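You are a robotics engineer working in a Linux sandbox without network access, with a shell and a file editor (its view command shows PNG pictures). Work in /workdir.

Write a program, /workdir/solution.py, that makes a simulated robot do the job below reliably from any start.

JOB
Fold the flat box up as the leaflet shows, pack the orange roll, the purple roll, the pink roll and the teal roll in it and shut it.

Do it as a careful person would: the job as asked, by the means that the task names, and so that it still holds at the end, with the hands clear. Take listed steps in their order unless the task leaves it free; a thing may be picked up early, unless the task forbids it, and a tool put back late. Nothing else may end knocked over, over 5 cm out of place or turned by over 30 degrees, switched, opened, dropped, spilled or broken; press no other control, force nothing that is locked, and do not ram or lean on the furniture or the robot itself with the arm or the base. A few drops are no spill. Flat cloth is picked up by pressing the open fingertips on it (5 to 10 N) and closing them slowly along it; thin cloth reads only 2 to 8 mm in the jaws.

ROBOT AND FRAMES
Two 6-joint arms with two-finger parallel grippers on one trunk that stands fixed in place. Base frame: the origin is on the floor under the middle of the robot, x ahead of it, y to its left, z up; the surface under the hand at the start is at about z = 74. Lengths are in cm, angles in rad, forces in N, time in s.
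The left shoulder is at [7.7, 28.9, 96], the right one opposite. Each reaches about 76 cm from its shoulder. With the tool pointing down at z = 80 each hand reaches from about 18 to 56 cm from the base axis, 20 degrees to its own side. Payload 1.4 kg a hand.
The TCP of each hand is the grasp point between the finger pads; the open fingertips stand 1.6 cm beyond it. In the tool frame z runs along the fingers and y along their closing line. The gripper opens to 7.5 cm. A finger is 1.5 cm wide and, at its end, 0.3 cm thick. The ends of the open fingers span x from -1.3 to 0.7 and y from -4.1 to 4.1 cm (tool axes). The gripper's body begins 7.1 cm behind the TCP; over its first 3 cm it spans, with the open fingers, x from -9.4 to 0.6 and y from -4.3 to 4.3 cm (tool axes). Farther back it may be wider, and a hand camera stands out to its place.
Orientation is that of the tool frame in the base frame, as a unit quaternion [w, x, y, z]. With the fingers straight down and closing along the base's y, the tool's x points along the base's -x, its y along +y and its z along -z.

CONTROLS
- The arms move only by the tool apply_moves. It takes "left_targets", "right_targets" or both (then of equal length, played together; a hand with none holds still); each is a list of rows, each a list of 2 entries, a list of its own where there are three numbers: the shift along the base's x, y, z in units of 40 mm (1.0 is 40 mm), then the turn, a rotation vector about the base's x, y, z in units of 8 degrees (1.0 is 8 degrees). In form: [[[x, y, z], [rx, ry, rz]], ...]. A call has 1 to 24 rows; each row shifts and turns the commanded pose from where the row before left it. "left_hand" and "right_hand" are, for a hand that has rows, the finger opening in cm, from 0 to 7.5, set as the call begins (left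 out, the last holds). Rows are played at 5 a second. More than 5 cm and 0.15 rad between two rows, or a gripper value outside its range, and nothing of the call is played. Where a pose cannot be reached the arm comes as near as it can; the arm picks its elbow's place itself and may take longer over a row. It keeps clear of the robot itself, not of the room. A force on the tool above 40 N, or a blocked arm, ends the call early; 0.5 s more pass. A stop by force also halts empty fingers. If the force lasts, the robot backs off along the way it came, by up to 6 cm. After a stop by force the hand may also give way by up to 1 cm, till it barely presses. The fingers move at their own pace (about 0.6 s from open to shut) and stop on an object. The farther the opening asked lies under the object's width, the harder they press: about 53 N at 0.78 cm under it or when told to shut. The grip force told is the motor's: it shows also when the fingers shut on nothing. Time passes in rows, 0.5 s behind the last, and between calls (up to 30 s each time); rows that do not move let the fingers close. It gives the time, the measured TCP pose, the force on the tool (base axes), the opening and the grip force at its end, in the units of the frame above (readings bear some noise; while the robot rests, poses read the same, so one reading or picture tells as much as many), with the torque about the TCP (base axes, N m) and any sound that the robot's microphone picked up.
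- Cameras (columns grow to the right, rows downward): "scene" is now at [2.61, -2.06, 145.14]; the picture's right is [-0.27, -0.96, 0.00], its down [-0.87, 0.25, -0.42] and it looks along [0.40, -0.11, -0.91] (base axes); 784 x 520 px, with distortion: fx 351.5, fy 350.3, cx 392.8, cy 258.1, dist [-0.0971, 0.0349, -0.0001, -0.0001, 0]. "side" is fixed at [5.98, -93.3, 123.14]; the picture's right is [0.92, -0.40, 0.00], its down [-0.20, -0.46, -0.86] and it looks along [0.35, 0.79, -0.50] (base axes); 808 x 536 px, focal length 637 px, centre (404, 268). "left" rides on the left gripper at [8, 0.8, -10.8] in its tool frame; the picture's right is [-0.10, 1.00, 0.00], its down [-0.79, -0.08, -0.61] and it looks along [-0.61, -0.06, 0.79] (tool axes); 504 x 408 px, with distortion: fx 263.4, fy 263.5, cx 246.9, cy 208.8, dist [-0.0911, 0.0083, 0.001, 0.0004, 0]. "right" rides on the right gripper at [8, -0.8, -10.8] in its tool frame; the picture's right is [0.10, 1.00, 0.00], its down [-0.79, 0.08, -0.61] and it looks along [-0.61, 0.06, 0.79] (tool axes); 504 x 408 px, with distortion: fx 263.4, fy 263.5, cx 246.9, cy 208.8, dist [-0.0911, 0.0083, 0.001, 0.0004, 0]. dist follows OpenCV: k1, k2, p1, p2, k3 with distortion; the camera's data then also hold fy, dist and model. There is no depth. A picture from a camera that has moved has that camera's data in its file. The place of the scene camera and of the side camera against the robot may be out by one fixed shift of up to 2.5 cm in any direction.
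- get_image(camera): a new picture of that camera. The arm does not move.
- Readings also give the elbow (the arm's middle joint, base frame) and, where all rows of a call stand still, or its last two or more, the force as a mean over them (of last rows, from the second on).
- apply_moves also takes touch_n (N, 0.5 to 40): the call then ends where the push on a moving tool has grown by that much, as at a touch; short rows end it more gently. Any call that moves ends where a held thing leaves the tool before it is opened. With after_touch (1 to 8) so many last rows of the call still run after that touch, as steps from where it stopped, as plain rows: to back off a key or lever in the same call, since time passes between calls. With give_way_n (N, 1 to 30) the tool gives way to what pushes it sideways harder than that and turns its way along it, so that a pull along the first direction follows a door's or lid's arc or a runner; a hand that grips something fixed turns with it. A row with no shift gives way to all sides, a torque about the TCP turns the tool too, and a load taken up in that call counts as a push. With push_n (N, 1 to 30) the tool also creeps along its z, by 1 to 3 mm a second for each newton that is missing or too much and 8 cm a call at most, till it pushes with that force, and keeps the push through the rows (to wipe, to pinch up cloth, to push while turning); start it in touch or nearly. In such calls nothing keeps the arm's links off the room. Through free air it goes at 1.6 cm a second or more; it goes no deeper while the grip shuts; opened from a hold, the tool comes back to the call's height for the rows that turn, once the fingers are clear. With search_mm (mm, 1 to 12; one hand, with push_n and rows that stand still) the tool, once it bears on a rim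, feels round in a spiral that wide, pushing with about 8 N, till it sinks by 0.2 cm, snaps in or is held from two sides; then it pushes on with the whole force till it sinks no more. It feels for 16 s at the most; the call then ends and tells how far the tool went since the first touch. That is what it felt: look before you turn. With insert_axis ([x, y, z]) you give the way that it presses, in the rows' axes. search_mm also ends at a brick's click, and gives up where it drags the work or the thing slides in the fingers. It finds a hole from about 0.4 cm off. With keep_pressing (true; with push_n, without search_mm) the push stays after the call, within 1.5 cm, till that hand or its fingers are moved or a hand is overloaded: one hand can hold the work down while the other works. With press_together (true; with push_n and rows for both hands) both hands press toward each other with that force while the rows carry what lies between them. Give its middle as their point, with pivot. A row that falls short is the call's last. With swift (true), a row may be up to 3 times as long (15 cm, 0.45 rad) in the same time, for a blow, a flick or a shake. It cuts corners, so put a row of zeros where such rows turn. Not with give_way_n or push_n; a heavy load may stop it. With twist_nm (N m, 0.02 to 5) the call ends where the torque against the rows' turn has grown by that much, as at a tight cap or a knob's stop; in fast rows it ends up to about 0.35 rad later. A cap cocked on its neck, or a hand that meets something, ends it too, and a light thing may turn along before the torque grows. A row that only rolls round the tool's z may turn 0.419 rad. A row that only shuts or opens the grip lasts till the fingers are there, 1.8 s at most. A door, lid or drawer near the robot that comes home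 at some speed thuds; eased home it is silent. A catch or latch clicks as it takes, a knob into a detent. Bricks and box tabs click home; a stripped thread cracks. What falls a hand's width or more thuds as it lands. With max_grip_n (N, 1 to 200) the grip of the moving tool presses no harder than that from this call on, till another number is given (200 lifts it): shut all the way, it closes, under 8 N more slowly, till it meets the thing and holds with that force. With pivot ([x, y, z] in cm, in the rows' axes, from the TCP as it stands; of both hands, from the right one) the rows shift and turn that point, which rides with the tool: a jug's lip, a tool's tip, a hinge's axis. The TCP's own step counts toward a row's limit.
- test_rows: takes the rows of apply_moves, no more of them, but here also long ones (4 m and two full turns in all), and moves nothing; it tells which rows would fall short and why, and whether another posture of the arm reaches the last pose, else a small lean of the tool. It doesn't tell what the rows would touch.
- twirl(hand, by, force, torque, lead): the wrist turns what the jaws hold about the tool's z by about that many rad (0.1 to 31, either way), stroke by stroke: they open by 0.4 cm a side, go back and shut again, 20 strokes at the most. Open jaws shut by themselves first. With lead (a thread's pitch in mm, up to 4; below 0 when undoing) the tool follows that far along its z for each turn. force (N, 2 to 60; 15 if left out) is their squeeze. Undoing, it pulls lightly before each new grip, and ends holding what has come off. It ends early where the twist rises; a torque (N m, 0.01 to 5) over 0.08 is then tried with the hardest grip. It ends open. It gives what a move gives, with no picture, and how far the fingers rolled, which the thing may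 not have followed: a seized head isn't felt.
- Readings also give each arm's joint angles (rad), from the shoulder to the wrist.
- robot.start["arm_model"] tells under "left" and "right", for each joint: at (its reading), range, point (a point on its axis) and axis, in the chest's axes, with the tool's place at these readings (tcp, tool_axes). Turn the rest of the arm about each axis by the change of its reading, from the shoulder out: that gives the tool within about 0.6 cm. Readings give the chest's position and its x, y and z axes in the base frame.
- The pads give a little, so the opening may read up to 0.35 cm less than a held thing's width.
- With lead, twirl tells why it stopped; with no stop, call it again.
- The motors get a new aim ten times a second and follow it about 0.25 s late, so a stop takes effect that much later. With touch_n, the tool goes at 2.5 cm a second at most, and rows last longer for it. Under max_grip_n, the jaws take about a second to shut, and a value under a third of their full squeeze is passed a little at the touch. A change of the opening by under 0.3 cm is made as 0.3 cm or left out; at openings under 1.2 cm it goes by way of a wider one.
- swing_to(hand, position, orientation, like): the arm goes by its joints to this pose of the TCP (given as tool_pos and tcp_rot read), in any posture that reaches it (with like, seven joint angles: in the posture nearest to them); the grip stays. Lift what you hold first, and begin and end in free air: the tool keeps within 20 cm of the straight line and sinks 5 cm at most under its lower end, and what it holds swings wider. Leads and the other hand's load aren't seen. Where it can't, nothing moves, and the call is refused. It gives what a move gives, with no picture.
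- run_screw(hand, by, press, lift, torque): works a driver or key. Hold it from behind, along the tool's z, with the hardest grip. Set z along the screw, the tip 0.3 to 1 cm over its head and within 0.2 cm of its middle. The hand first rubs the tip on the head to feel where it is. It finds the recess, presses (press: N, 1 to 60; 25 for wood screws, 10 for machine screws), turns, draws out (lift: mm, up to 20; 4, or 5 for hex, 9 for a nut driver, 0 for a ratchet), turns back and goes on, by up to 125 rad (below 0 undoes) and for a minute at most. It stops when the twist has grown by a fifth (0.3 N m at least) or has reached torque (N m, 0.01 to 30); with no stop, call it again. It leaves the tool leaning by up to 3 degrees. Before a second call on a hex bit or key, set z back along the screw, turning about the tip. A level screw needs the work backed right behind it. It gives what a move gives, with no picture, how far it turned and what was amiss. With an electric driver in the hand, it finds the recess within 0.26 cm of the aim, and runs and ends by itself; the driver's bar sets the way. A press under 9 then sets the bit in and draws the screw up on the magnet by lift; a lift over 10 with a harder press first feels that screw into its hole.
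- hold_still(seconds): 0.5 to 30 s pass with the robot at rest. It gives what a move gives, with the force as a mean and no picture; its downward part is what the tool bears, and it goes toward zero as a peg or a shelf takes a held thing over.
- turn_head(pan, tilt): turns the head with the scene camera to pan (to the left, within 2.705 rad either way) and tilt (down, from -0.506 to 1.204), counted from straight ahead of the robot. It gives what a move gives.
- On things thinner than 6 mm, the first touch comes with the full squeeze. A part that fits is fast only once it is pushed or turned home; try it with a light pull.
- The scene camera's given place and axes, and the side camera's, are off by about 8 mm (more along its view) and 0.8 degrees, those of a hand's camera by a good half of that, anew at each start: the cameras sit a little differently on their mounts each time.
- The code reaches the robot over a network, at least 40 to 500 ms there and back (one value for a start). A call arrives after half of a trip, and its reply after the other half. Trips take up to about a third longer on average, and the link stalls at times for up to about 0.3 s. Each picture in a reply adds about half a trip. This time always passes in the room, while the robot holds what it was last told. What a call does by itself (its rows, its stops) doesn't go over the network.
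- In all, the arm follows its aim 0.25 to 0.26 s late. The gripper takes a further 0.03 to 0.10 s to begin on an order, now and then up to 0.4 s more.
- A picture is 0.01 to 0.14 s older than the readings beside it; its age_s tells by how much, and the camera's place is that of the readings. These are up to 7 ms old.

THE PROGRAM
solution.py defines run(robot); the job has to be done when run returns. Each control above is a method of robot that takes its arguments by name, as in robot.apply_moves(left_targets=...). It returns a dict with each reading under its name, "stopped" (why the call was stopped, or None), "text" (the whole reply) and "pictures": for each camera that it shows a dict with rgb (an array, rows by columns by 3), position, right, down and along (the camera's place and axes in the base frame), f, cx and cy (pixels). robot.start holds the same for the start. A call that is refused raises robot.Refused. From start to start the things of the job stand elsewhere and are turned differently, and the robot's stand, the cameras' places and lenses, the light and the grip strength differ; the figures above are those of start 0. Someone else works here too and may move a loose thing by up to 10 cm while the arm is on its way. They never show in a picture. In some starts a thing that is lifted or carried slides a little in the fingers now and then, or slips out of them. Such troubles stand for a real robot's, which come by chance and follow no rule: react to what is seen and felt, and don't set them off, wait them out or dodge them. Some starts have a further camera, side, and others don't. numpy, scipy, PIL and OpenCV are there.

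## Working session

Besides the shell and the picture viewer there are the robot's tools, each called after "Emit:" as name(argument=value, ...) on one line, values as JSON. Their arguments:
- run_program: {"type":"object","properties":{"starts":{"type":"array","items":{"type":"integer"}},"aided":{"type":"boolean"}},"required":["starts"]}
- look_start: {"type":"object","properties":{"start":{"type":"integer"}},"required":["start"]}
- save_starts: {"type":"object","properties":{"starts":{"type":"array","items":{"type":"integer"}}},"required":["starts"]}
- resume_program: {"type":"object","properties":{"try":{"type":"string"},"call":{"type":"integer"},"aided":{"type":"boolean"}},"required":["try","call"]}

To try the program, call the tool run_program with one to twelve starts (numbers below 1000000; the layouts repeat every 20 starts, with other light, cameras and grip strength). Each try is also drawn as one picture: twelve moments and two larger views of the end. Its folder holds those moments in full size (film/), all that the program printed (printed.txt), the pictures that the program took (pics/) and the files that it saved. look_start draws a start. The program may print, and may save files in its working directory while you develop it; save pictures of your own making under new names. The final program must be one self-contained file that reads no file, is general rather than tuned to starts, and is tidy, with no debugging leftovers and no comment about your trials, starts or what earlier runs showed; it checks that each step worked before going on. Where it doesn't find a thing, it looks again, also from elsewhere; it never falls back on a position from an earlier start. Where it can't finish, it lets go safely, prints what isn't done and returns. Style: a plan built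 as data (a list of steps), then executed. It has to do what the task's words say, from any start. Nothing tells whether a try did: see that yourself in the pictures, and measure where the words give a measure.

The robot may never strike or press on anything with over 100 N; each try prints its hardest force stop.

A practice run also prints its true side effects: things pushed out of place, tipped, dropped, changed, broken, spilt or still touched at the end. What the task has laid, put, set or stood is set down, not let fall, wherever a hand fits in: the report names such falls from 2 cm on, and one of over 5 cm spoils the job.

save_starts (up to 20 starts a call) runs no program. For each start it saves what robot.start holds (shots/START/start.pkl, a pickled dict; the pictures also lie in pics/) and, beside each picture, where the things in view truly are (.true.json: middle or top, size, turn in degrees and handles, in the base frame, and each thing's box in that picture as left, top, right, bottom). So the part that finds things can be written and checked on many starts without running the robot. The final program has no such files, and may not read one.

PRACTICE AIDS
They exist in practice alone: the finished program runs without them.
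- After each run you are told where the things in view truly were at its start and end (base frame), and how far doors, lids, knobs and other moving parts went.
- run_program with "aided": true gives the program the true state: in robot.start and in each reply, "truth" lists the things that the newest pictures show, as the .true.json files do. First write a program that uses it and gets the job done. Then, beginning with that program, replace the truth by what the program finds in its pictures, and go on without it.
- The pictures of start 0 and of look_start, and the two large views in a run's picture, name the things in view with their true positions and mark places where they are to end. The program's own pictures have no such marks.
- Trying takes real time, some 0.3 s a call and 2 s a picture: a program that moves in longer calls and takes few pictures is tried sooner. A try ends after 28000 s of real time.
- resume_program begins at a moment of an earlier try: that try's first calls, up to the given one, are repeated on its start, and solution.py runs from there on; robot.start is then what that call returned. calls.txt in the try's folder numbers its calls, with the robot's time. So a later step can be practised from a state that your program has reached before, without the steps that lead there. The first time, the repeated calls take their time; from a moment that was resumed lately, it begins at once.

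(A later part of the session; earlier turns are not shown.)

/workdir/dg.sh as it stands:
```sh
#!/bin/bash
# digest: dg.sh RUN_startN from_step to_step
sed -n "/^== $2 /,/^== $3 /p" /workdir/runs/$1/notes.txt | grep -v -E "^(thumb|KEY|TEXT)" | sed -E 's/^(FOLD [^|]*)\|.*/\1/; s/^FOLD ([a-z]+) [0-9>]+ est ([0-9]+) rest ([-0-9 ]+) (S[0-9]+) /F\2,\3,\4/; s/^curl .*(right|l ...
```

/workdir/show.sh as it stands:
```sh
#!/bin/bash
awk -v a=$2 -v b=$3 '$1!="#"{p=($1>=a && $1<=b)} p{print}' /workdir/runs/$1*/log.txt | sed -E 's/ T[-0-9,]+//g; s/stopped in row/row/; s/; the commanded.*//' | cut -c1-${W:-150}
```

```bash
cd /workdir; cat tk.py; W=200 ./show.sh 112_start28 1448 1534 | tail -110
```

```text
import sys,re
for run in sys.argv[1:]:
    L=open(f'runs/{run}/log.txt').read().split('\n'); A={}; on=False; rows=[]; n=0
    for l in L:
        if not l.startswith('#'):
            for k,v in re.findall(r' (bw|lid|flap)(-?\d+)',l.split('|')[-1]): A[k]=int(v)
        if re.match(r'# \d+ tuck',l) or (on and ('FAILED' in l or ' done' in l)):
            if rows and n<2: print(run,' | '.join(rows),'=>',A); n+=1
            on=True; rows=[]
        elif on and re.match(r'# \d+ \d+ -?[\d.]+ ',l): st=l[2:].split()
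        elif on and ' go:' in l:
            e=re.search(r' e([-\d.]+),([-\d.]+),([-\d.]+) r\S+ F(\S+) ',l); g=re.search(r'o([\d.]+)g(\d+)',l)
            rows.append(f"{st[0]},{st[1]} p{st[3]},{st[4]} e{e[2]},{e[3]} Fz{e[4].split(',')[2]} g{g[2]} {A['bw']},{A['lid']},{A['flap']}")
# STOP 1462 row 1 (left hand): the arm was blocked (hand on something outside)
1462 brace:1414 L1 e-0.6,-0.1,-0.3 r0,1,0 F-1,1,2 o0.0g1 d10/0.34/0.24 | 
1463 brace:1420 L2 e-0.4,0.0,-0.3 r1,1,0 F-2,2,4 o0.0g2 | 
1464 brace:1420 L2 e-0.3,-0.1,-0.2 r1,1,0 F-1,0,7 o0.0g1 | 
1465 travel:921 R19 e-0.2,0.0,-0.2 r0,1,0 F-4,3,-1 o7.4g0 | 
# look right 180/196 0.4,0.2,0.0 0.1,0.0,0.5 [652]
1467 travel:921 R14 e-0.2,0.0,-0.2 r0,1,0 F0,1,1 o7.4g0 | 
1468 lower_lid:2017 R8 e-0.3,-0.1,-0.1 r0,1,0 F-1,1,1 o7.4g0 | 
1469 lower_lid:2017 R4 e0.0,-0.6,-0.1 r-1,0,0 F3,-5,0 o7.4g0 | 
1470 lower_lid:2017 R7 e0.1,-0.7,-0.3 r-1,0,0 F3,-5,-1 o7.4g0 | lid2
1471 lower_lid:2017 R7 e0.1,-0.6,-0.3 r-1,0,0 F4,-4,0 o7.4g0 | lid5
1472 lower_lid:2017 R7 e0.1,-0.5,-0.3 r-1,0,0 F3,-3,0 o7.4g0 | lid8
1473 lower_lid:2017 R7 e0.1,-0.6,-0.2 r-1,0,0 F3,-3,-1 o7.4g0 | lid9
1474 lower_lid:2017 R6 e-0.2,0.1,0.0 r0,0,0 F3,-3,-1 o7.4g0 | 
1475 lower_lid:2017 R4 e-0.1,0.2,0.0 r1,0,0 F4,-4,-1 o7.4g0 | 
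1476 lower_lid:2017 R4 e-0.2,0.1,0.0 r1,0,0 F3,-3,1 o7.4g0 | lid13
1477 lower_lid:2017 R4 e-0.3,0.0,0.1 r1,0,0 F0,-2,2 o7.4g0 | lid19
1478 lower_lid:2017 R4 e-0.4,0.2,0.1 r1,1,0 F-1,-1,2 o7.4g0 | lid26
1479 lower_lid:2017 R4 e-0.4,0.3,0.2 r1,1,0 F1,-1,3 o7.4g0 | nbe90 bw91 lid32
1480 lower_lid:2017 R4 e-0.5,0.3,0.1 r1,1,0 F1,-2,3 o7.4g0 | lid40
1481 lower_lid:2017 R4 e-0.5,0.5,0.1 r1,1,0 F2,-1,4 o7.4g0 | fbe90 lid48
1482 lower_lid:2017 R3 e-0.7,0.7,0.0 r1,1,1 F1,0,3 o7.4g0 | lid57
1483 lower_lid:2017 R4 e-0.8,-0.2,-0.6 r-2,2,0 F1,-1,3 o7.4g0 | lid66
1484 lower_lid:2019 R5 e-0.8,0.0,-0.6 r-1,2,0 F1,-3,3 o7.4g0 | 
1485 lower_lid:2021 R4 e-0.7,-0.5,-0.6 r-1,2,0 F1,-5,2 o7.4g1 | 
1486 lower_lid:2024 L4 e-0.3,0.0,-0.2 r1,1,0 F-2,1,1 o0.0g1 | 
1487 lower_lid:2026 L6 e0.0,0.0,-0.4 r1,0,0 F2,-1,-2 o0.0g2 |  B43.6,-13.0,7.0
1488 travel:921 L24 e0.1,0.2,8.0 r-7,-3,2 F-4,7,-2 o4.5g0 d10/0.18/0.17 | 
1489 travel:921 L6 e-0.3,0.2,-0.9 r1,0,0 F1,-1,2 o4.5g0 |  B43.6,-12.9,8.0
# look left 158/203 -1.3,-0.1,0.0 -0.1,0.4,1.5 [598, 588]
# 1490 tuck (20, -1) bw91/90 lid66/63 B44,-13,8 d0.7,1.1,1.7
1491 tuck_flap:2033 L5 e-0.6,0.4,-0.6 r1,0,0 F-4,6,-1 o4.5g0 | 
1492 settle:842 L2 e0.0,0.2,-0.1 r1,0,1 F-5,4,-1 o4.5g0 | 
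# 70 48 1.6 0 0
1493 go:2045 L5 e0.4,0.2,0.3 r0,0,1 F-3,6,0 o4.5g0 R5 e-0.7,0.0,-0.5 r-1,2,0 F1,-1,0 o7.4g0 | lid68
# 70 63 2 1.5 0
1494 go:2045 L5 e0.6,0.1,0.3 r0,-1,1 F4,-3,2 o4.5g1 R5 e-0.6,0.0,-0.5 r-1,1,0 F-1,-2,-2 o7.4g1 | bw89 lid72 flap63
# 70 85 2.3 2.0 0.4
1495 go:2045 L5 e0.3,0.6,-0.3 r2,-1,1 F3,-3,1 o4.5g2 R5 e-0.6,-0.1,-0.5 r-1,1,0 F1,-2,-1 o7.4g2 | fbe89 nbe89 bw85 lid80 flap69
# 70 85 2.3 3.5 -0.2
1496 go:2045 L5 e0.3,0.4,-0.2 r1,-1,1 F2,0,0 o4.5g1 R5 e-0.5,-0.2,-0.5 r-1,1,0 F1,-3,-2 o7.4g2 | flap80
# 70 85 2.3 4.4 -0.6
1497 go:2045 L5 e0.6,-0.1,0.4 r0,-1,1 F2,1,1 o4.5g2 R5 e-0.5,-0.2,-0.5 r-1,1,0 F-1,-3,-2 o7.4g2 | lid77 flap90 B43.8,-12.9,7.0
# 70 100 2.4 4.5 0.0
1498 go:2045 L5 e0.3,1.2,-0.5 r3,0,1 F-2,9,3 o4.5g3 R5 e-0.5,-0.2,-0.5 r-1,1,0 F0,-4,-1 o7.4g2 | lid80 flap96
# 70 100 2.4 6.0 -0.9
1499 go:2045 L5 e0.3,0.6,-0.4 r1,0,1 F-3,9,1 o4.5g3 R5 e-0.4,-0.3,-0.5 r-2,1,-1 F2,-5,-2 o7.4g3 | flap115
# 70 100 2.4 7.2 -1.6
1500 go:2045 L5 e0.6,0.3,-0.2 r0,-1,1 F1,8,3 o4.5g4 d6/0.24/0.16 R5 e-0.4,-0.3,-0.5 r-2,1,-1 F1,-6,-2 o7.4g3 | flap116 B43.8,-12.9,6.0
# 77 100 2.4 7.8 -1.0
1501 go:2045 L2 e1.1,-1.6,2.3 r1,-2,1 F4,2,2 o4.5g3 R2 e-0.5,-0.3,-0.5 r-1,1,-1 F0,-7,-2 o7.4g2 | bw84 lid74 flap133 B44.0,-12.9,5.0
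1502 go:2045 L2 e0.8,-2.4,1.6 r-5,-2,0 F3,1,1 o4.5g3 R2 e-0.5,-0.2,-0.5 r-1,1,-1 F-1,-7,0 o7.4g2 | flap139
1503 go:2045 L1 e0.8,-2.5,1.7 r-5,-2,0 F3,-1,-1 o4.5g3 R1 e-0.5,-0.2,-0.4 r-1,1,-1 F-1,-6,0 o7.4g1 | 
# 81 100 2.3 7.8 0.0
1504 go:2045 L2 e0.8,-2.8,2.4 r-4,-2,0 F3,-1,0 o4.5g2 R2 e-0.5,-0.2,-0.4 r-1,1,-1 F0,-6,1 o7.4g1 | flap142
1505 go:2045 L2 e0.9,-3.2,2.3 r-6,-3,0 F3,-1,-1 o4.5g2 R2 e-0.5,0.0,-0.3 r-1,1,0 F0,-6,0 o7.4g2 | lid72 flap145 B44.1,-12.7,4.0
1506 go:2045 L1 e0.8,-3.8,2.6 r-8,-2,-1 F3,-1,-1 o4.5g1 R1 e-0.5,0.6,0.1 r1,1,0 F2,-4,0 o7.4g0 | bw82 lid68 flap150 B44.0,-12.0,4.0
# 85 100 1.2 7.8 2.0
1507 go:2045 L5 e0.9,-4.0,3.1 r-10,-1,-2 F-5,13,5 o4.6g8 R5 e-0.4,0.2,0.6 r2,1,-1 F-2,-10,4 o7.3g0 | bw79 lid65 B44.2,-11.8,3.0
# 77 100 2.4 7.8 -2.0
1508 go:2045 L2 e1.3,-4.4,2.3 r-5,-4,-1 F4,-1,2 o4.5g3 R2 e-0.4,0.5,0.6 r2,0,0 F1,-5,2 o7.4g0 | flap151
# STOP 1509 row 1 (left hand): the held thing left the tool
1509 go:2045 L2 e0.9,-4.1,1.9 r-6,-3,-1 F0,1,0 o4.5g1 R2 e-0.4,0.6,0.7 r2,1,0 F0,-2,2 o7.4g0 |  B44.1,-11.6,4.0
1510 go:2045 L2 e0.8,-3.7,2.4 r-6,-3,-1 F4,-4,0 o4.5g2 R2 e-0.3,0.8,0.6 r2,0,1 F-4,0,1 o7.4g0 | lid64 flap146 B43.6,-11.1,4.0
1511 go:2045 L2 e0.4,-4.6,2.9 r-9,-2,-2 F4,-1,-1 o4.5g2 R2 e-0.2,0.9,0.7 r2,0,1 F-4,-3,3 o7.4g0 | flap157
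# 70 100 2.4 7.8 -2.0
1512 go:2045 L5 e0.5,-3.5,1.8 r-8,-1,-1 F-2,11,0 o4.5g3 R5 e0.3,0.8,1.2 r3,-1,1 F-3,-6,5 o7.4g0 | bw77 lid59 B44.0,-10.4,3.0
# 77 100 2.4 6.3 0.0
1513 go:2045 L5 e0.7,-4.3,3.6 r-10,-3,-1 F4,-2,3 o4.5g0 R5 e0.1,1.2,1.0 r3,0,1 F-3,-1,2 o7.4g0 | fbe91 nbe91 lid64 flap161 B43.8,-10.5,4.0
# 81 100 2.3 6.3 1.0
1514 go:2045 L5 e0.7,-4.2,4.1 r-9,-3,-1 F3,-1,5 o4.5g0 R5 e0.1,1.3,1.0 r3,0,1 F-2,0,1 o7.4g0 | nbe92 bw78 lid65 flap160 B43.8,-10.8,3.0
# 85 100 1.2 6.3 3.0
1515 go:2045 L5 e0.6,-3.6,3.2 r-9,-1,-2 F-4,12,7 o4.6g7 R5 e0.3,0.8,0.9 r3,-1,1 F-3,-5,6 o7.4g0 | fbe88 nbe88 flap152 B44.1,-11.2,3.0
# 77 100 2.4 6.3 -1.0
# STOP 1516 row 5 (left hand): the held thing left the tool
1516 go:2045 L5 e0.5,-3.9,2.6 r-8,-2,-1 F0,1,0 o4.5g0 R5 e0.4,0.9,0.9 r3,-1,1 F-1,-1,0 o7.4g1 | flap156 B43.9,-11.2,4.0
1517 go:2045 L2 e0.4,-3.3,2.1 r-6,-2,-1 F0,3,0 o4.5g1 R2 e0.5,0.9,0.9 r3,-2,1 F3,-3,4 o7.4g2 | flap145
# 70 100 2.4 6.3 -1.0
1518 go:2045 L5 e0.0,-2.6,0.8 r-6,0,-1 F-3,10,-1 o4.5g4 R5 e0.3,0.8,1.1 r4,-1,1 F-1,-5,5 o7.4g0 | lid62 flap152 B43.8,-11.1,5.0
# 77 100 2.4 4.8 1.0
# STOP 1519 row 4 (left hand): the held thing left the tool
1519 go:2045 L5 e0.3,-2.9,2.0 r-5,-1,-1 F-1,1,2 o4.5g1 R5 e0.2,1.0,0.9 r3,-1,1 F-1,0,0 o7.4g0 | bw79 lid66
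1520 go:2045 L2 e0.4,-2.9,2.1 r-6,-2,-1 F4,-3,2 o4.5g2 R2 e-0.3,1.0,0.5 r3,1,1 F-2,0,1 o7.4g0 | 
# 81 100 2.3 4.8 2.0
1521 go:2045 L5 e0.4,-3.0,2.6 r-6,-2,-1 F3,-2,4 o4.5g1 R5 e-0.4,1.0,0.5 r2,0,1 F-1,-1,2 o7.4g0 | bw81 lid68
# 85 100 1.2 4.8 4.0
1522 go:2045 L5 e0.3,-3.6,3.2 r-9,0,-1 F-4,11,8 o4.7g11 R5 e-0.3,0.3,0.7 r3,1,0 F-2,-7,7 o7.4g0 | bw78 lid65 flap154 B44.0,-11.6,4.0
# 77 100 2.4 4.8 0.0
# STOP 1523 row 5 (left hand): the held thing left the tool
1523 go:2045 L5 e0.3,-3.1,1.9 r-6,-1,-1 F0,0,1 o4.5g0 R5 e-0.4,0.8,0.6 r3,1,1 F0,0,0 o7.4g0 | bw80 lid66 flap152 B43.7,-11.5,5.0
1524 go:2045 L2 e0.3,-3.2,1.9 r-6,-2,-1 F1,-1,3 o4.5g2 R2 e-0.2,0.8,0.5 r2,0,1 F-1,-1,2 o7.4g0 | 
# 70 100 2.4 4.8 0.0
1525 go:2045 L5 e0.2,-2.3,1.0 r-6,0,-1 F-3,9,1 o4.6g6 R5 e-0.1,0.6,0.9 r4,0,0 F-3,-5,6 o7.4g0 | lid61 B43.9,-11.3,4.0
# 77 100 2.4 3.3 2.0
1526 go:2045 L5 e0.6,-2.7,2.3 r-6,-2,0 F2,-3,5 o4.5g2 R5 e-0.2,0.7,0.4 r2,0,1 F-1,0,2 o7.4g0 | lid66 B43.7,-11.2,5.0
# 81 100 2.3 3.3 3.0
1527 go:2045 L5 e0.6,-2.5,2.7 r-6,-2,0 F3,-2,5 o4.5g3 R5 e-0.2,0.7,0.4 r2,0,1 F-1,0,1 o7.4g0 | lid68
# 85 100 1.2 3.3 5.0
1528 go:2045 L5 e0.6,-3.4,3.3 r-9,0,-1 F-4,11,9 o4.7g12 d7/0.20/0.09 R5 e0.0,0.0,0.7 r3,0,0 F-4,-7,7 o7.4g0 | bw78 lid65 flap154 B44.3,-11.8,4.0
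# 77 100 2.4 3.3 1.0
1529 go:2045 L5 e0.7,-3.0,2.2 r-7,-2,0 F4,-5,1 o4.5g2 R5 e-0.2,0.6,0.5 r2,0,1 F-2,-1,1 o7.4g0 | bw80 lid67 flap152 B44.0,-11.6,6.0
# 70 48 2 0 0
# STOP 1530 row 4 (left hand): the held thing left the tool
1530 go:2045 L5 e0.7,-2.8,0.5 r-7,-1,0 F1,-2,-1 o4.5g2 R5 e0.0,0.1,0.1 r1,0,0 F-1,0,1 o7.4g0 | bw76 lid57 flap149 B43.2,-6.8,6.0
1531 go:2045 L3 e0.4,-1.4,0.7 r-3,-1,0 F-2,2,0 o4.5g2 R3 e0.0,0.1,0.1 r0,0,0 F3,0,-1 o7.4g0 | bw75 lid56 flap150 B42.8,-5.2,5.0
1532 rise:856 L7 e0.3,-0.4,-0.1 r-1,-1,0 F-1,1,-2 o4.5g1 | bw60 lid50 flap94 B42.3,-2.7,6.0
1533 travel:921 L4 e-0.1,0.0,0.2 r0,0,0 F1,0,2 o4.5g1 | lid55
# look left 90/255 -2.0,-9.2,0.0 0.0,0.0,1.2 [-4, 296]
# FAILED the box is not seen where it should be
# 1534 failed bw60/90 lid55/70 flap95/48 B42,-3,6 d-0.6,11.3,-0.3
```

```bash
cd /workdir; cat devbot.py; cat common.py; ls runs/112_start28 | head -30; ls runs/112_start28/film; ls runs/112_start28/pics | tail -20
```

```text
# ======== dev harness
import pickle,glob,sys,traceback
np.set_printoptions(precision=2,suppress=True,linewidth=200)
TRUE={'left side':'far side','right side':'near side','left front ear':'far front ear','right front ear':'near front ear','left back ear':'far back ear','right back ear':'near back ear','left lid wing':'far wing','right lid wing':'near wing','lid flap':'flap'}
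class Api:
    def __init__(s,r): s.r=r; s.start=r.start; s.T={}; s.n=0; s.t=r.start['time_s']; s.see(r.start); s.ex=None; s.keys=set()
    def see(s,o):
        s.fresh=set()
        for t in o.get('truth') or []:
            n=t['name'].replace('flat box ',''); n=TRUE.get(n,n); s.T[n]=t; s.fresh.add(n)
    def __getattr__(s,name):
        if name=='Refused': return s.r.Refused
        def f(**k):
            s.k=k; o=getattr(s.r,name)(**k); s.n+=1; s.see(o); s.t=o.get('time_s',s.t); s.o=o
            if o.get('stopped'): note('STOP',s.n,o['stopped'][:110])
            ex=[l for l in o['text'].split('\n') if l.split(':')[0] not in o and l.strip()] if name=='apply_moves' else s.ex
            if ex and ex!=s.ex: note('TEXT',s.n,[l[:200] for l in ex[:3]])
            s.ex=ex
            for key in o:
                if key not in s.start and key not in('stopped','text','truth','heard','taken') and 'stop' not in key and 'mean' not in key and 'allow' not in key and (key not in s.keys or 'reach' in key): s.keys.add(key); note('KEY',s.n,key,str(o[key])[:200])
            if o.get('heard'): note('HEARD',s.n,o['heard'])
            return o
        return f
HIST={}
def save(r,tag=''):
    st=dict(arms={h:{k:v for k,v in a.__dict__.items() if k!='first_view'} for h,a in r.arms.items()},box=r.box and (r.box.place,r.box.angles),rest={k:v for k,v in r.__dict__.items() if k not in('api','arms','box','seen','bracing','carrying')},bracing=r.bracing and r.bracing.name,n=r.api.n,T=r.api.T)
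    HIST[r.api.t]=pickle.dumps(st); pickle.dump(HIST,open('state.pkl','wb'))
def boot(robot):
    if robot.start['time_s']==0: r=Robot(Api(robot))
    else:
        r=Robot.__new__(Robot); r.api=Api(robot); r.arms={h:Arm.__new__(Arm) for h in HANDS}
        H=min((pickle.load(open(f,'rb')) for f in glob.glob(f'/workdir/runs/{RESUME}*/state.pkl')),key=lambda H:min(abs(t-robot.start['time_s']) for t in H)); HIST.update({t:v for t,v in H.items() if t<=robot.start['time_s']+.7})
        st=pickle.loads(HIST[max(HIST)]); assert abs(max(HIST)-robot.start['time_s'])<1.5,(max(HIST),robot.start['time_s'])
        for h,a in st['arms'].items(): r.arms[h].__dict__.update({'unsure':False,'first_view':View(pickle.load(open('/workdir/shots/0/start.pkl','rb'))['pictures'][h]),**a})
        r.clicks=0; r.carrying=None; r.brink=25; r.wary=0; r.box=st['box'] and Box(*st['box']); r.__dict__.update(st['rest']); r.bracing=r.arms.get(st.get('bracing')); r.api.n=st['n']; r.api.T={**st['T'],**r.api.T}
    globals()["CUR"]=r; return r
def truebox(r):
    T=r.api.T; b=T['flat box']
    return Box([*b['centre'][:2],(b['yaw']+360)%360-180],{n:T[n]['now'] if n in T else 0. for n in NAMES[1:]})
def say(r,tag,arm=None,parts=(),extra=''):
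    T=r.api.T; out=f'{r.api.n} {tag}:'
    if arm:
        p,R=arm.now; g=arm.pose(arm.goal)
        out+=f' dp{((p-g[0])@r.box.R).round(1)} dr{(np.degrees(rotation_vector(R@g[1].T))@r.box.R).round(0)} F{(arm.felt[:3]@r.box.R).round(0)} o{arm.opening:.2f} g{arm.squeeze:.0f}'
    out+=' | '+' '.join(f"{n}={T[n]['now']:.0f}{'' if n in r.api.fresh else '*'}/{r.box.angles[n]:.0f}" for n in parts if n in T)
    if 'flat box' in T: b=truebox(r); out+=f" B{b.place[:2]}{b.place[2]:.0f}/{r.box.place.round(1)}"
    print(out,extra)
def looked(r,camera,fit,tries):
    if globals().get('MOCK'): return
    trace('look',camera,f'{fit.agree}/{fit.count}',V(fit.change[:3]),V(np.degrees(fit.change[3:])),[round(t[0]) for t in tries]); snap(r,fit)
    if 'flat box' in r.api.T:
        d={k:v for k,v in fit.view.__dict__.items() if k not in('brown','light','rgb')}
        pickle.dump((d,fit.box.place,fit.box.angles,truebox(r).angles,r.api.fresh),open(f'look_{r.api.n:04d}.pkl','wb'))
SAID={}
def check(r,tag):
    if 'flat box' in r.api.T and r.box and not globals().get('MOCK'):
        t=truebox(r); now={n:f'{t.angles[n]:.0f}/{r.box.angles[n]:.0f}' for n in SHORT}
        ch=[n for n in SHORT if np.abs(np.array([t.angles[n],r.box.angles[n]])-SAID.get(n,0)).max()>2.5]; SAID.update({n:np.array([t.angles[n],r.box.angles[n]]) for n in ch})
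        note(r.api.n,tag,*(SHORT[n]+now[n] for n in ch),'B'+V(t.place,0),'d'+V(t.place-r.box.place))
    else: note(r.api.n,tag,r.box and V(r.box.place,0))
SHORT={'far side':'fs','near side':'ns','far front ear':'ffe','near front ear':'nfe','far back ear':'fbe','near back ear':'nbe','front wall':'fw','wall top':'wt','inner wall':'iw','back wall':'bw','lid':'lid','far wing':'fwg','near wing':'nwg','flap':'flap'}
_take=Robot.take; LAST={}
def V(v,d=1): return ','.join(f'{x:.{d}f}'.replace('-0.0','0.0') if d else str(int(round(x))) for x in v)
def take(r,reply):
    _take(r,reply); api=r.api; fr=[f for f in traceback.extract_stack()[:-1] if f.name not in('play','move','<module>')][-1]
    out=f'{api.n} {fr.name}:{fr.lineno}'; B=r.box.R if r.box else np.eye(3)
    for h,a in r.arms.items():
        if h+'_targets' in api.k or api.k.get('hand')==h:
            p,R=a.now; g=a.pose(a.goal)
            out+=f' {h[0].upper()}{len(api.k.get(h+"_targets",[]))} e{V((p+TIP*R[:,2]-g[0]-TIP*g[1][:,2])@B)} r{V(np.degrees(rotation_vector(R@g[1].T))@B,0)} F{V(a.felt[:3]@B,0)} T{V(a.felt[3:]@B,0)} o{a.opening:.1f}g{a.squeeze:.0f}'
            d=np.linalg.norm(a.told[0]-a.reading[0])
            if d>6: out+=f' d{d:.0f}/{np.linalg.norm(rotation_vector(a.told[1]@a.reading[1].T)):.2f}/{np.abs(a.joints(*a.told)-a.joints(*a.reading)).max():.2f}'
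    ch=[n for n in SHORT if n in api.T and abs(api.T[n]['now']-LAST.get(n,0))>.9]; LAST.update({n:api.T[n]['now'] for n in ch})
    out+=' | '+' '.join(f'{SHORT[n]}{LAST[n]:.0f}' for n in ch)
    if 'flat box' in api.T:
        b=np.r_[truebox(r).place,api.T['flat box']['centre'][2]-74.1]
        if np.abs((b-LAST.get('b',0))*[1,1,.3,1.5]).max()>.25: out+=' B'+V(b[:3+(b[3]>.15)]); LAST['b']=b
    open('log.txt','a').write(out+'\n'); return reply
Robot.take=take
def note(*a): print(*a,file=open('notes.txt','a')); print('#',*a,file=open('log.txt','a'))
def snap(r,fit,name=None):
    view,box=fit.view,fit.box
    s=1.3; im=cv2.resize(view.rgb[:,:,::-1],None,fx=s,fy=s); P,N,O=card_edges(view,box)
    if len(P):
        off,ok=edge_offsets(view,P,N,3)
        for u,o,k in zip(view.project(P),off,ok): cv2.circle(im,tuple(int(v) for v in (u+.5)*s),1,(0,255,0) if k and abs(o)<1.5 else (0,0,255),-1)
    cv2.imwrite(f'fit_{r.api.n:04d}{name or ""}.jpg',im)
def trace(*a): print('#',*a,file=open('log.txt','a'))
TT={}
def T1(cut,roll,total=None,slipped=0):
    r,arm=cut.robot,cut.arm
    if 'flat box' not in r.api.T: TT['o'].append(f'| {roll:.0f}:{total} o{arm.opening:.2f} g{arm.squeeze:.0f} F{arm.felt[2]:.0f}'); return
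    t=truebox(r); d=(t.place-TT.setdefault('b',t.place))[:2]
    TT['o'].append(f'| {roll:.0f}:{"+".join("%.0f"%t.angles[n] for n in cut.chain)} o{arm.opening:.1f} g{arm.squeeze:.0f} F{arm.felt[:3]@cut.out:.0f},{arm.felt[2]:.0f}'+(f' c{arm.felt[3:]@cut.axis/max(arm.felt[2],5):.0f}' if total is None else '')+(f' b{d@cut.out[:2]:.1f}' if np.abs(d).max()>.15 else ''))
def T0(cut,roll,S): TT.clear(); TT['o']=[f'S{S}']; T1(cut,roll)
def T2(cut,reached): note('FOLD',SHORT[cut.chain[-1]],f'{cut.rests.sum():.0f}>{reached:.0f}','est %.0f'%sum(cut.robot.box.angles[n] for n in cut.chain),'rest',*("%.0f"%truebox(cut.robot).angles[n] for n in cut.chain if 'flat box' in cut.robot.api.T),*TT['o'])
def run(robot):
    import time
    r=boot(robot)
    for k in range(getattr(r,'step',0),len(PLAN)):
        r.step=k; save(r); t=time.time(); c=time.process_time()
        note('==',k,PLAN[k][0],'call',r.api.n)
        if k==globals().get('UNTIL'): return
        try: ok=attempt(r,*PLAN[k])
        except Exception: note(traceback.format_exc()); print(traceback.format_exc()[-600:]); return
        check(r,f'done {time.time()-t:.0f}s cpu {time.process_time()-c:.0f}')
        if not ok: print('Not done from step',k,PLAN[k][0]); break
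    else: print('all done')
    try: clear_hands(r)
    except Failed as e: print(e)
calls.txt
film
film.png
fit_0005.jpg
fit_0009.jpg
fit_0011.jpg
fit_0014.jpg
fit_0016.jpg
fit_0020.jpg
fit_0022.jpg
fit_0024.jpg
fit_0029.jpg
fit_0033.jpg
fit_0055.jpg
fit_0060.jpg
fit_0084.jpg
fit_0109.jpg
fit_0131.jpg
fit_0134.jpg
fit_0163.jpg
fit_0166.jpg
fit_0193.jpg
fit_0195.jpg
fit_0215.jpg
fit_0236.jpg
fit_0254.jpg
fit_0279.jpg
fit_0302.jpg
fit_0304.jpg
fit_0329.jpg
00_0s.png
01_72s.png
02_180s.png
03_463s.png
04_797s.png
05_1097s.png
06_1526s.png
07_2017s.png
08_2616s.png
09_3178s.png
10_3282s.png
11_3383s.png
835_right.json
835_right.png
846_left.json
846_left.png
863_left.json
863_left.png
907_scene.json
907_scene.png
910_right.json
910_right.png
930_scene.json
930_scene.png
932_right.json
932_right.png
954_right.json
954_right.png
976_right.json
976_right.png
995_right.json
995_right.png
```

```bash
cd /workdir; python3 tk.py 112_start{27,34,22,24,30,33,39,23,32} | sed 's/ Fz[-0-9]* g[0-9]*//g' | cut -c1-900; for s in 27 34 22 24 30 33 39; do W=200 ./dg.sh 112_start$s 20 22 | sed 's/STOP [0-9]* [0-9] (left hand): the held thing left the tool/LT/g'; done
```

```text
112_start27 70,54 p0,0 e0.2,-0.7 91,72,49 | 70,69 p1.5,0 e0.0,-0.7 91,74,54 | 70,85 p0.9,-1.0 e0.4,-0.5 91,74,63 | 70,100 p1.6,-1.9 e0.7,-0.3 87,76,78 | 70,100 p3.1,-2.4 e0.2,-0.2 84,78,90 | 77,100 p3.6,-1.8 e-0.1,-0.4 86,84,98 | 81,100 p3.6,-0.8 e-0.1,-0.5 86,88,98 | 85,100 p3.6,1.2 e0.3,-0.8 86,91,88 | 88,90 p0,6 e-0.3,-1.2 87,95,84 | 88,90 p0,9 e-0.4,-1.1 87,95,84 | 88,90 p0,1 e-0.7,-1.1 87,95,84 => {'bw': 87, 'lid': 95, 'flap': 84}
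112_start34 70,51 p0,0 e-0.3,0.2 91,69,49 | 70,66 p1.5,0 e-0.2,0.1 89,71,61 | 70,85 p1.1,0.2 e0.5,-0.3 86,76,64 | 70,85 p2.3,-0.3 e0.2,-0.1 85,77,72 | 70,100 p2.9,-0.5 e0.5,0.0 85,77,90 | 70,100 p4.4,-0.5 e0.1,-0.1 85,77,102 | 77,100 p4.5,0.3 e-0.3,-0.2 85,83,109 | 81,100 p4.5,1.3 e-0.2,-0.3 86,87,109 | 85,100 p4.5,3.3 e-0.1,0.0 86,88,107 | 88,90 p0,6 e-0.2,-1.0 87,95,83 | 88,90 p0,9 e-0.3,-1.0 87,95,83 | 88,90 p0,1 e-0.3,-0.8 87,95,83 => {'bw': 87, 'lid': 95, 'flap': 83}
112_start22 70,51 p0,0 e0.1,-1.1 91,75,49 | 70,66 p1.5,0 e0.0,-1.3 91,76,53 | 70,85 p0.2,-1.0 e0.5,-1.0 87,80,56 | 70,100 p0.6,-2.0 e1.1,-1.3 85,83,66 | 70,100 p2.1,-3.0 e0.7,-1.2 85,83,80 | 70,100 p3.0,-4.0 e0.7,-1.2 85,82,89 | 77,100 p3.8,-3.0 e-0.2,-0.3 85,85,101 | 81,100 p3.8,-2.0 e-0.4,-0.5 85,89,104 | 85,100 p3.8,0.0 e-0.1,-0.4 85,89,100 | 88,90 p0,6 e-0.5,-1.2 87,95,84 | 88,90 p0,9 e-0.8,-1.0 87,95,84 | 88,90 p0,1 e-1.2,-0.8 87,95,84 => {'bw': 87, 'lid': 95, 'flap': 84}
112_start24 70,51 p0,0 e0.4,-1.1 91,74,49 | 70,66 p1.5,0 e0.0,-1.1 91,76,52 | 70,85 p0.5,-1.0 e0.7,-0.9 91,76,57 | 70,85 p1.8,-2.0 e0.2,-0.6 86,79,67 | 70,100 p1.8,-3.0 e0.8,-0.5 86,79,78 | 70,100 p3.3,-3.8 e0.2,-0.4 85,79,93 | 77,100 p3.6,-3.0 e-0.1,-0.2 86,85,100 | 81,100 p3.6,-2.0 e-0.1,-0.5 86,89,100 | 85,100 p3.6,0.0 e0.2,-0.5 86,90,92 | 88,90 p0,6 e-0.3,-1.2 87,95,84 | 88,90 p0,9 e-0.4,-1.1 87,95,84 | 88,90 p0,1 e0.0,-0.9 87,95,84 => {'bw': 87, 'lid': 95, 'flap': 84}
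112_start30 70,48 p0,0 e0.1,0.5 91,66,49 | 70,63 p1.5,0 e-0.5,0.4 91,68,62 | 70,85 p0.5,0.6 e0.5,0.1 90,72,62 | 70,85 p2.0,0.6 e0.4,-0.1 88,73,67 | 70,85 p3.1,0.4 e0.0,0.0 87,73,74 | 70,100 p3.1,0.4 e0.8,-0.2 84,77,78 | 70,100 p4.6,0.0 e0.2,-0.1 84,76,93 | 77,100 p5.0,0.9 e-0.2,-0.1 84,82,101 | 81,100 p5.0,1.9 e-0.2,-0.1 86,86,103 | 85,100 p5.0,3.9 e0.3,-0.5 86,89,97 | 88,90 p0,6 e0.0,-1.2 88,95,85 | 88,90 p0,9 e-0.1,-1.2 88,95,85 | 88,90 p0,1 e0.2,-0.9 88,95,85 => {'bw': 88, 'lid': 95, 'flap': 84}
112_start33 70,52 p0,0 e0.2,-0.1 91,70,50 | 70,67 p1.5,0 e-0.1,-0.1 91,73,57 | 70,85 p1.0,-0.2 e0.5,-0.2 90,74,64 | 70,85 p2.4,-0.6 e0.2,-0.2 88,74,71 | 70,100 p2.7,-1.0 e0.5,-0.2 85,78,85 | 70,100 p4.2,-1.3 e0.0,0.0 85,78,99 | 77,100 p4.1,-0.4 e-0.2,0.1 85,84,104 | 81,100 p4.1,0.6 e-0.3,-0.2 86,88,104 | 85,100 p4.1,2.6 e0.2,-0.8 86,92,95 | 88,90 p0,6 e-0.4,-0.9 87,95,82 | 88,90 p0,9 e-0.6,-0.6 87,95,82 | 88,90 p0,1 e-0.4,-0.7 87,95,82 => {'bw': 87, 'lid': 95, 'flap': 82}
112_start39 70,51 p0,0 e-0.4,0.1 91,69,49 | 70,66 p1.5,0 e-0.7,0.1 91,71,53 | 70,85 p0.0,0.2 e0.2,-0.2 91,73,54 | 70,100 p0.3,-0.1 e0.8,-0.3 90,73,62 | 70,100 p1.8,-0.6 e0.6,-0.2 88,75,70 | 70,100 p3.3,-1.0 e-0.1,0.0 84,77,84 | 77,100 p2.9,-0.1 e-0.3,0.1 86,83,84 | 81,100 p2.9,0.9 e-0.2,0.8 86,83,84 | 85,100 p2.9,2.9 e0.0,1.1 86,83,84 | 77,100 p2.9,-1.1 e-0.3,0.4 86,83,82 | 70,100 p2.9,-1.1 e0.2,0.4 84,77,87 | 70,100 p3.9,-0.5 e0.3,0.3 84,77,87 | 70,100 p5.2,-0.0 e0.1,-0.1 84,78,92 | 77,100 p5.5,0.7 e-0.2,-0.4 86,86,94 | 81,100 p5.5,1.7 e-0.2,-0.5 86,89,94 | 85,100 p5.5,3.7 e0.2,-0.8 86,92,90 | 88,90 p0,6 e-0.7,-1.1 87,95,84 | 88,90 p0,9 e-1.0,-1.0 87,95,84 | 88,90 p0,1 e-0.2,-0.8 87,95,84 => {'bw': 87, 'lid': 95, 'flap': 84}
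112_start23 70,49 p0,0 e0.0,0.3 91,67,48 | 70,64 p1.5,0 e0.0,0.0 90,71,61 | 70,85 p1.5,-0.0 e0.4,-0.1 86,76,68 | 70,85 p2.7,-0.2 e0.1,0.0 84,77,73 | 70,100 p3.1,-0.3 e0.9,-0.2 84,77,85 | 70,100 p4.6,-0.7 e0.2,-0.1 84,77,102 | 77,100 p5.1,0.1 e-0.2,0.0 85,83,112 | 81,100 p5.1,1.1 e-0.3,-0.3 85,87,114 | 85,100 p5.1,3.1 e-0.2,0.5 85,86,112 | 77,100 p5.1,-0.9 e-0.5,0.5 85,83,119 | 70,100 p5.1,-0.9 e-0.7,0.1 84,74,130 | 77,100 p3.6,0.4 e-1.4,1.0 84,76,128 | 81,100 p3.6,1.4 e-1.3,1.1 85,80,130 | 85,100 p3.6,3.4 e-1.3,2.1 85,80,130 | 77,100 p3.6,-0.6 e-1.3,0.9 85,78,129 | 70,100 p3.6,-0.6 e-0.7,0.3 84,71,134 | 77,100 p2.1,1.0 e-1.1,1.1 84,77,134 | 81,100 p2.1,2.0 e-1.0,1.3 85,79,134 | 85,100 p2.1,4.0 e-1.2,2.4 85,79,132 | 77,100 p2.1,0.0 e-0.9,0.9 85,77,132 | 77,100 p2.1,0.0 e-1.1,0.9 85,77,132 | 70,100 p2.1,0.0 e-0.4,0.5 84,73,132 | 70,100 p2.1,0.0 e-0.2,0.7 84,72,132 | 77,100 p2.1,2.0 e-0.5,1
112_start23 70,55 p0,0 e-0.3,-0.1 84,75,78 | 70,70 p1.5,0 e-1.0,0.0 84,76,78 | 70,85 p0.0,0.1 e-0.1,0.0 84,76,78 | 70,100 p0.0,0.1 e0.5,-0.2 84,78,80 | 70,100 p1.3,-0.4 e-0.2,-0.1 84,78,80 | 77,100 p0.7,0.4 e-0.4,-0.1 88,81,78 | 81,100 p0.7,1.4 e-0.4,0.6 88,81,78 | 85,100 p0.7,3.4 e-0.4,0.9 86,84,75 | 77,100 p0.7,-0.6 e-0.7,0.4 86,82,75 | 70,100 p0.7,-0.6 e-0.6,0.5 84,76,77 | 77,100 p0.0,1.3 e-0.2,0.0 88,82,77 | 81,100 p0.0,2.3 e-0.5,0.6 86,84,73 | 85,100 p0.0,4.3 e-0.2,1.0 86,84,72 | 77,100 p0.0,0.3 e-0.3,0.0 86,84,72 | 70,100 p0.0,0.3 e0.1,0.0 86,78,72 | 77,100 p0.3,1.3 e0.0,0.0 87,83,71 | 81,100 p0.3,2.3 e0.0,0.7 87,83,71 | 85,100 p0.3,4.3 e0.1,1.0 86,84,69 | 77,100 p0.3,0.3 e-0.1,0.0 87,84,67 | 70,100 p0.3,0.3 e0.3,-0.1 85,79,77 | 77,100 p1.0,1.0 e-0.1,0.2 85,84,77 | 81,100 p1.0,2.0 e0.0,0.8 85,84,77 | 85,100 p1.0,4.0 e0.1,1.1 85,84,77 | 77,100 p1.0,0.0 e-0.1,0.3 85,84,77 | 70,55 p0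,
112_start32 70,55 p0,0 e-0.6,0.4 91,67,50 | 70,70 p1.5,0 e-1.1,0.2 91,69,60 | 70,85 p0.0,0.4 e-0.3,-0.1 91,72,60 | 70,100 p0.0,0.3 e0.4,-0.2 86,76,60 | 70,100 p1.0,-0.1 e-0.1,-0.2 84,78,68 | 77,100 p0.7,0.6 e0.0,-0.5 86,84,66 | 81,100 p0.7,1.6 e-0.1,0.3 86,84,66 | 85,100 p0.7,3.6 e0.6,-0.5 86,89,41 | 88,90 p0,6 e0.1,-0.4 86,91,19 | 88,90 p0,9 e-0.1,-0.7 86,92,2 | 88,90 p0,1 e0.1,-0.4 87,92,10 => {'bw': 84, 'lid': 75, 'flap': 22}
112_start32 70,43 p0,0 e0.3,0.1 84,75,26 | 70,58 p1.5,0 e0.6,0.3 84,76,30 | 70,58 p3.0,0.3 e0.5,0.2 84,76,31 | 70,58 p4.5,0.6 e0.6,0.1 84,76,31 | 70,58 p6.0,0.6 e0.7,0.1 84,76,32 | 70,58 p7.5,0.7 e0.6,0.1 84,76,33 | 70,85 p9.0,0.8 e0.5,0.1 86,89,39 | 70,85 p10.5,1.0 e0.6,0.1 86,89,39 | 70,85 p11.0,1.2 e0.5,0.1 86,89,39 | 70,85 p11.0,1.3 e0.5,0.1 86,89,40 | 70,85 p11.0,1.5 e0.6,0.1 86,89,40 | 70,100 p11.0,1.7 e1.6,0.2 86,89,40 | 70,100 p11.0,1.8 e1.6,0.2 86,89,40 | 70,100 p11.0,1.9 e1.6,0.1 86,89,40 | 70,100 p11.0,2.0 e1.5,0.2 86,89,40 | 70,100 p11.0,2.2 e1.6,0.2 86,89,40 | 77,100 p11.0,3.3 e2.1,-1.2 86,91,28 | 81,100 p11.0,4.3 e2.2,-1.3 86,91,25 | 85,100 p11.0,6.3 e3.1,-1.2 86,92,7 | 88,90 p0,6 e2.3,-0.7 86,93,-16 | 88,90 p0,9 e1.9,-0.5 86,93,-16 | 88,90 p0,1 e1.9,-0.5 86,93,-16 => {'bw': 84, 'lid': 73, 'flap': 0}

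== 20 call 1495;shut (0, 1);brace left [-0. 8.3 4.2] [ 0.1 -0.7 -0.7];1537 tuck (10, -1) bw91/90 lid55/54 flap49/54 B40,-10,-2 d0.4,0.4,0.6;1554 tuck (10, -1) bw87/90 lid95/87 flap84/63 B40,-11,-3 d-0.3,0.8,0.5;1561 shut bw87/87 lid95/94 flap84/85 B40,-11,-3 d0.2,0.0,0.4;1561 done 467s cpu 67 B40,-11,-3 d0.2,0.0,0.4;

== 20 call 1112;shut (-10, 1);brace left [0. 8.3 4.2] [ 0.1 -0.7 -0.7];1151 tuck (10, -1) bw91/90 lid61/60 flap49/51 B40,-12,-1 d0.1,0.7,1.0;1169 tuck (10, -1) bw87/90 lid95/88 flap83/62 B41,-12,-3 d0.0,0.6,0.6;1175 shut bw87/87 lid95/94 flap83/85 B41,-12,-3 d0.2,0.6,0.0;1175 done 485s cpu 74 B41,-12,-3 d0.2,0.6,0.0;

== 20 call 1481;shut (-10, 1);brace left [0. 8.3 4.2] [ 0. -0.7 -0.7];1522 tuck (10, -1) bw91/90 lid61/59 B42,-12,3 d1.2,0.5,0.4;1540 tuck (10, -1) bw87/90 lid95/87 flap84/70 B42,-12,-2 d0.7,0.6,-0.5;1546 shut bw87/87 lid95/94 flap84/85 B42,-12,-2 d1.1,0.5,0.2;1546 done 425s cpu 72 B42,-12,-2 d1.1,0.5,0.2;

== 20 call 1147;shut (0, 1);brace left [0. 8.3 4.2] [ 0.1 -0.7 -0.7];1189 tuck (10, -1) fbe90/89 bw91/90 lid57/55 B40,-11,-3 d0.1,0.2,-0.8;1207 tuck (10, -1) bw87/90 lid95/89 nwg87/82 flap84/59 B40,-11,-6 d-0.7,0.5,-0.7;1214 shut bw87/87 lid95/94 flap84/85 B40,-11,-6 d0.0,-0.1,-0.1;1214 done 398s cpu 67 B40,-11,-6 d0.0,-0.1,-0.1;

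== 20 call 1233;shut (-10, 1);brace left [-0. 8.3 4.2] [ 0. -0.7 -0.7];1273 tuck (10, -1) fbe90/89 bw91/90 lid62/61 B39,-12,-2 d-0.7,0.0,-0.6;1292 tuck (10, -1) bw87/90 lid95/88 flap84/62 B39,-12,-3 d-0.8,-0.1,-2.1;1299 shut bw87/87 lid95/94 flap84/85 B39,-12,-3 d-0.5,-0.4,-1.6;1299 done 419s cpu 57 B39,-12,-3 d-0.5,-0.4,-1.6;

== 20 call 1154;shut (0, 1);brace left [0. 8.3 4.2] [ 0.2 -0.7 -0.7];1193 tuck (20, -1) fbe90/89 bw91/90 lid61/63 flap50/52 B38,-17,-11 d-0.3,-0.1,-0.1;1210 tuck (20, -1) bw87/90 lid95/92 flap82/56 B38,-17,-11 d-0.7,0.7,-0.3;1217 shut bw87/87 flap82/85 B38,-17,-11 d-0.3,0.1,-0.4;1217 done 557s cpu 85 B38,-17,-11 d-0.3,0.1,-0.4;

== 20 call 1462;shut (0, 1);brace left [0. 8.3 4.2] [ 0.1 -0.7 -0.7];FAILED the fingers found nothing to stand on;1477 failed B41,-12,-1 d0.1,-0.3,0.1;shut (0, 1);brace left [-0. 8.3 4.2] [ 0.1 -0.7 -0.7];1521 tuck (10, -1) bw91/90 lid56/54 flap49/51 B41,-12,-1 d0.2,0.3,0.2;1546 tuck (10, -1) bw87/90 lid95/88 flap84/65 B41,-12,-2 d0.3,0.2,0.1;1553 shut bw87/87 lid95/94 flap84/85 B41,-12,-2 d0.5,-0.1,-0.3;1553 done 727s cpu 149 B41,-12,-2 d0.5,-0.1,-0.3;
```

```bash
cd /workdir; W=170 ./show.sh 112_start32 1350 1401 | grep -v "^# [0-9]* [0-9]* -\?[0-9.]* "
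```

```text
1350 land:852 L2 e-0.4,-0.2,-0.1 r-1,1,-1 F-3,3,3 o0.0g2 | 
1351 land:852 L2 e-0.2,-0.5,0.3 r-1,0,-1 F-2,2,4 o0.0g2 | 
1352 land:852 L2 e-0.1,-0.6,0.5 r-2,0,-1 F-2,2,4 o0.0g2 |  B41.3,-11.9,7.0
1353 land:852 L2 e-0.1,-0.8,0.8 r-2,0,-1 F-3,3,4 o0.0g2 | 
1354 land:852 L2 e-0.1,-0.9,1.1 r-3,0,-2 F-2,3,5 o0.0g2 | 
1355 brace:1414 L3 e-2.2,1.6,-2.9 r4,5,0 F1,0,1 o0.0g1 | 
1356 brace:1414 L2 e-2.2,1.6,-2.9 r4,5,0 F1,0,3 o0.0g2 | 
1357 brace:1414 L1 e-2.2,1.5,-2.9 r4,5,0 F2,0,4 o0.0g1 | 
1358 brace:1414 L2 e-2.1,1.4,-2.6 r4,5,0 F3,-1,7 o0.0g1 d6/0.21/0.15 | 
1359 brace:1414 L1 e-2.2,1.4,-2.7 r4,5,0 F2,-1,7 o0.0g2 | 
1360 travel:921 R17 e-0.3,-0.4,-0.1 r0,0,0 F-5,2,-1 o7.4g0 | 
# look right 188/196 0.4,0.3,0.0 0.3,-0.1,0.6 [591]
1362 travel:921 R13 e-0.4,-0.2,-0.4 r1,0,0 F1,1,1 o7.4g0 | 
1363 lower_lid:2017 R8 e-0.3,-0.4,-0.2 r1,0,0 F0,0,1 o7.4g0 | 
1364 lower_lid:2017 R5 e-0.2,-0.7,-0.4 r0,-1,0 F3,-4,-1 o7.4g0 |  B41.5,-11.8,6.0
1365 lower_lid:2017 R7 e-0.1,-0.8,-0.5 r0,-1,0 F2,-4,-1 o7.4g0 | lid2 B41.5,-11.2,6.0
1366 lower_lid:2017 R7 e0.1,-1.0,-0.5 r0,-1,0 F3,-4,0 o7.4g0 | lid4 B41.5,-10.9,6.0
1367 lower_lid:2017 R7 e0.0,-0.6,-0.4 r0,-1,0 F4,-3,0 o7.4g0 | lid6 B41.5,-10.3,6.0
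1368 lower_lid:2017 R7 e-0.1,-0.7,-0.3 r0,-1,0 F3,-4,-1 o7.4g0 | lid9 B41.4,-10.2,5.0
1369 lower_lid:2017 R6 e-0.3,-0.2,-0.2 r2,0,0 F3,-3,0 o7.4g0 | 
1370 lower_lid:2017 R4 e-0.2,0.1,0.1 r2,-1,1 F3,-2,0 o7.4g0 | 
1371 lower_lid:2017 R3 e-0.3,0.0,-0.1 r2,0,1 F3,-2,1 o7.4g0 | 
1372 lower_lid:2017 R4 e-0.5,-0.1,-0.1 r2,0,1 F0,-1,1 o7.4g0 | 
1373 lower_lid:2017 R4 e-0.5,-0.3,-0.2 r1,0,0 F0,-2,2 o7.4g0 | lid14
1374 lower_lid:2017 R4 e-0.4,-0.4,-0.3 r1,0,0 F0,-3,2 o7.4g0 | bw91 lid19
1375 lower_lid:2017 R4 e-0.5,-0.2,-0.2 r1,0,0 F0,-2,4 o7.4g0 | lid25
1376 lower_lid:2017 R4 e-0.5,0.2,-0.1 r2,0,1 F0,-1,4 o7.4g0 | fbe90 lid33
1377 lower_lid:2017 R3 e-0.5,0.5,0.0 r2,0,1 F1,0,4 o7.4g1 | lid42
1378 lower_lid:2017 R4 e-0.6,-0.3,-0.5 r0,0,0 F1,-1,3 o7.4g0 | lid55
1379 lower_lid:2019 R5 e-0.8,0.4,-0.4 r2,1,1 F1,-2,2 o7.4g0 | 
1380 lower_lid:2021 R4 e-0.9,0.3,-0.5 r2,1,1 F2,-1,1 o7.4g0 | lid59
1381 lower_lid:2024 L4 e-1.8,1.3,-2.4 r3,4,0 F0,1,-2 o0.0g2 | lid61
1382 lower_lid:2026 L6 e0.0,-0.2,-0.5 r-1,0,0 F2,-2,-3 o0.0g2 | 
1383 travel:921 L24 e1.7,-0.5,6.3 r-15,-1,10 F-3,4,-3 o4.4g0 d8/0.35/0.24 | 
1384 travel:921 L10 e-0.1,0.1,-0.4 r0,1,0 F1,0,2 o4.4g0 | 
# look left 197/232 -0.7,-1.6,0.1 -0.3,-0.1,2.4 [738]
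# 1385 tuck (10, -1) bw91/90 lid62/58 flap50/65 B41,-10,5 d0.2,0.1,-1.0
1386 tuck_flap:2033 L3 e-0.4,0.5,-0.4 r1,1,0 F-5,6,-2 o4.4g0 | 
1387 settle:842 L2 e0.0,0.1,0.2 r0,0,0 F-4,7,-2 o4.4g0 | 
1388 go:2045 L5 e0.2,-0.6,0.4 r-1,0,0 F4,-5,0 o4.5g0 R5 e-0.9,0.0,-0.6 r1,1,0 F0,0,-1 o7.4g0 | lid67
1389 go:2045 L5 e0.3,-1.1,0.2 r-1,-1,0 F4,-4,1 o4.5g1 R5 e-0.8,0.1,-0.6 r1,0,0 F0,-1,-1 o7.4g1 | lid69 flap60 B41.5,-11.4,6.0
1390 go:2045 L5 e0.3,-0.3,-0.1 r0,0,0 F3,-5,1 o4.5g0 R5 e-0.7,0.0,-0.6 r1,0,0 F2,-1,-1 o7.4g0 | lid72
1391 go:2045 L5 e-0.2,0.4,-0.2 r2,1,-1 F-1,2,2 o4.5g0 R5 e-0.7,-0.1,-0.7 r1,1,0 F0,-1,-2 o7.4g0 | fbe89 bw86 lid76
1392 go:2045 L5 e-0.1,-0.1,-0.2 r1,0,0 F1,2,3 o4.5g1 R5 e-0.7,-0.1,-0.7 r0,1,0 F0,-1,-1 o7.4g1 | nbe89 bw84 lid78 flap68 B41.6,-11.4,5.0
1393 go:2045 L5 e0.3,0.0,-0.5 r1,0,0 F3,-3,-1 o4.5g0 R5 e-0.7,-0.1,-0.7 r0,0,0 F0,-1,0 o7.4g0 | bw86 lid84 flap66
1394 go:2045 L5 e0.2,-0.1,0.3 r1,0,0 F2,-2,3 o4.5g1 R5 e-0.7,-0.1,-0.7 r0,1,0 F0,-1,-2 o7.4g0 | 
1395 go:2045 L5 e-0.2,0.6,-0.5 r2,1,0 F-3,6,3 o4.5g1 R5 e-0.7,-0.1,-0.7 r0,0,0 F0,0,0 o7.4g0 | lid89 flap41
1396 go:2045 L5 e-0.2,0.1,-0.4 r1,1,-1 F-3,6,6 o4.4g0 R5 e-0.7,-0.1,-0.7 r0,1,0 F-1,0,-1 o7.4g0 | lid91 flap19
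1397 go:2045 L5 e-0.1,-0.1,-0.7 r1,1,0 F-1,2,8 o4.4g0 R5 e-0.7,-0.1,-0.7 r0,0,0 F0,1,-1 o7.4g0 | lid92 flap2
1398 go:2045 L5 e-0.2,0.1,-0.4 r1,1,0 F-3,5,2 o4.4g0 R5 e-0.6,-0.1,-0.7 r0,0,0 F0,0,-1 o7.4g0 | bw87 flap10
1399 rise:856 L7 e0.3,-0.4,0.5 r-1,-1,0 F-4,6,-1 o4.4g0 | bw84 lid75 flap22
1400 travel:921 L8 e0.1,-0.4,-0.3 r-1,0,0 F4,-5,1 o4.4g0 | 
# look left 191/225 -1.0,1.3,0.0 0.0,0.1,-0.2 [706]
# 1401 tuck (10, -1) nbe89/91 bw84/90 lid75/72 flap22/43 B42,-11,5 d-0.5,0.3,-1.2
```

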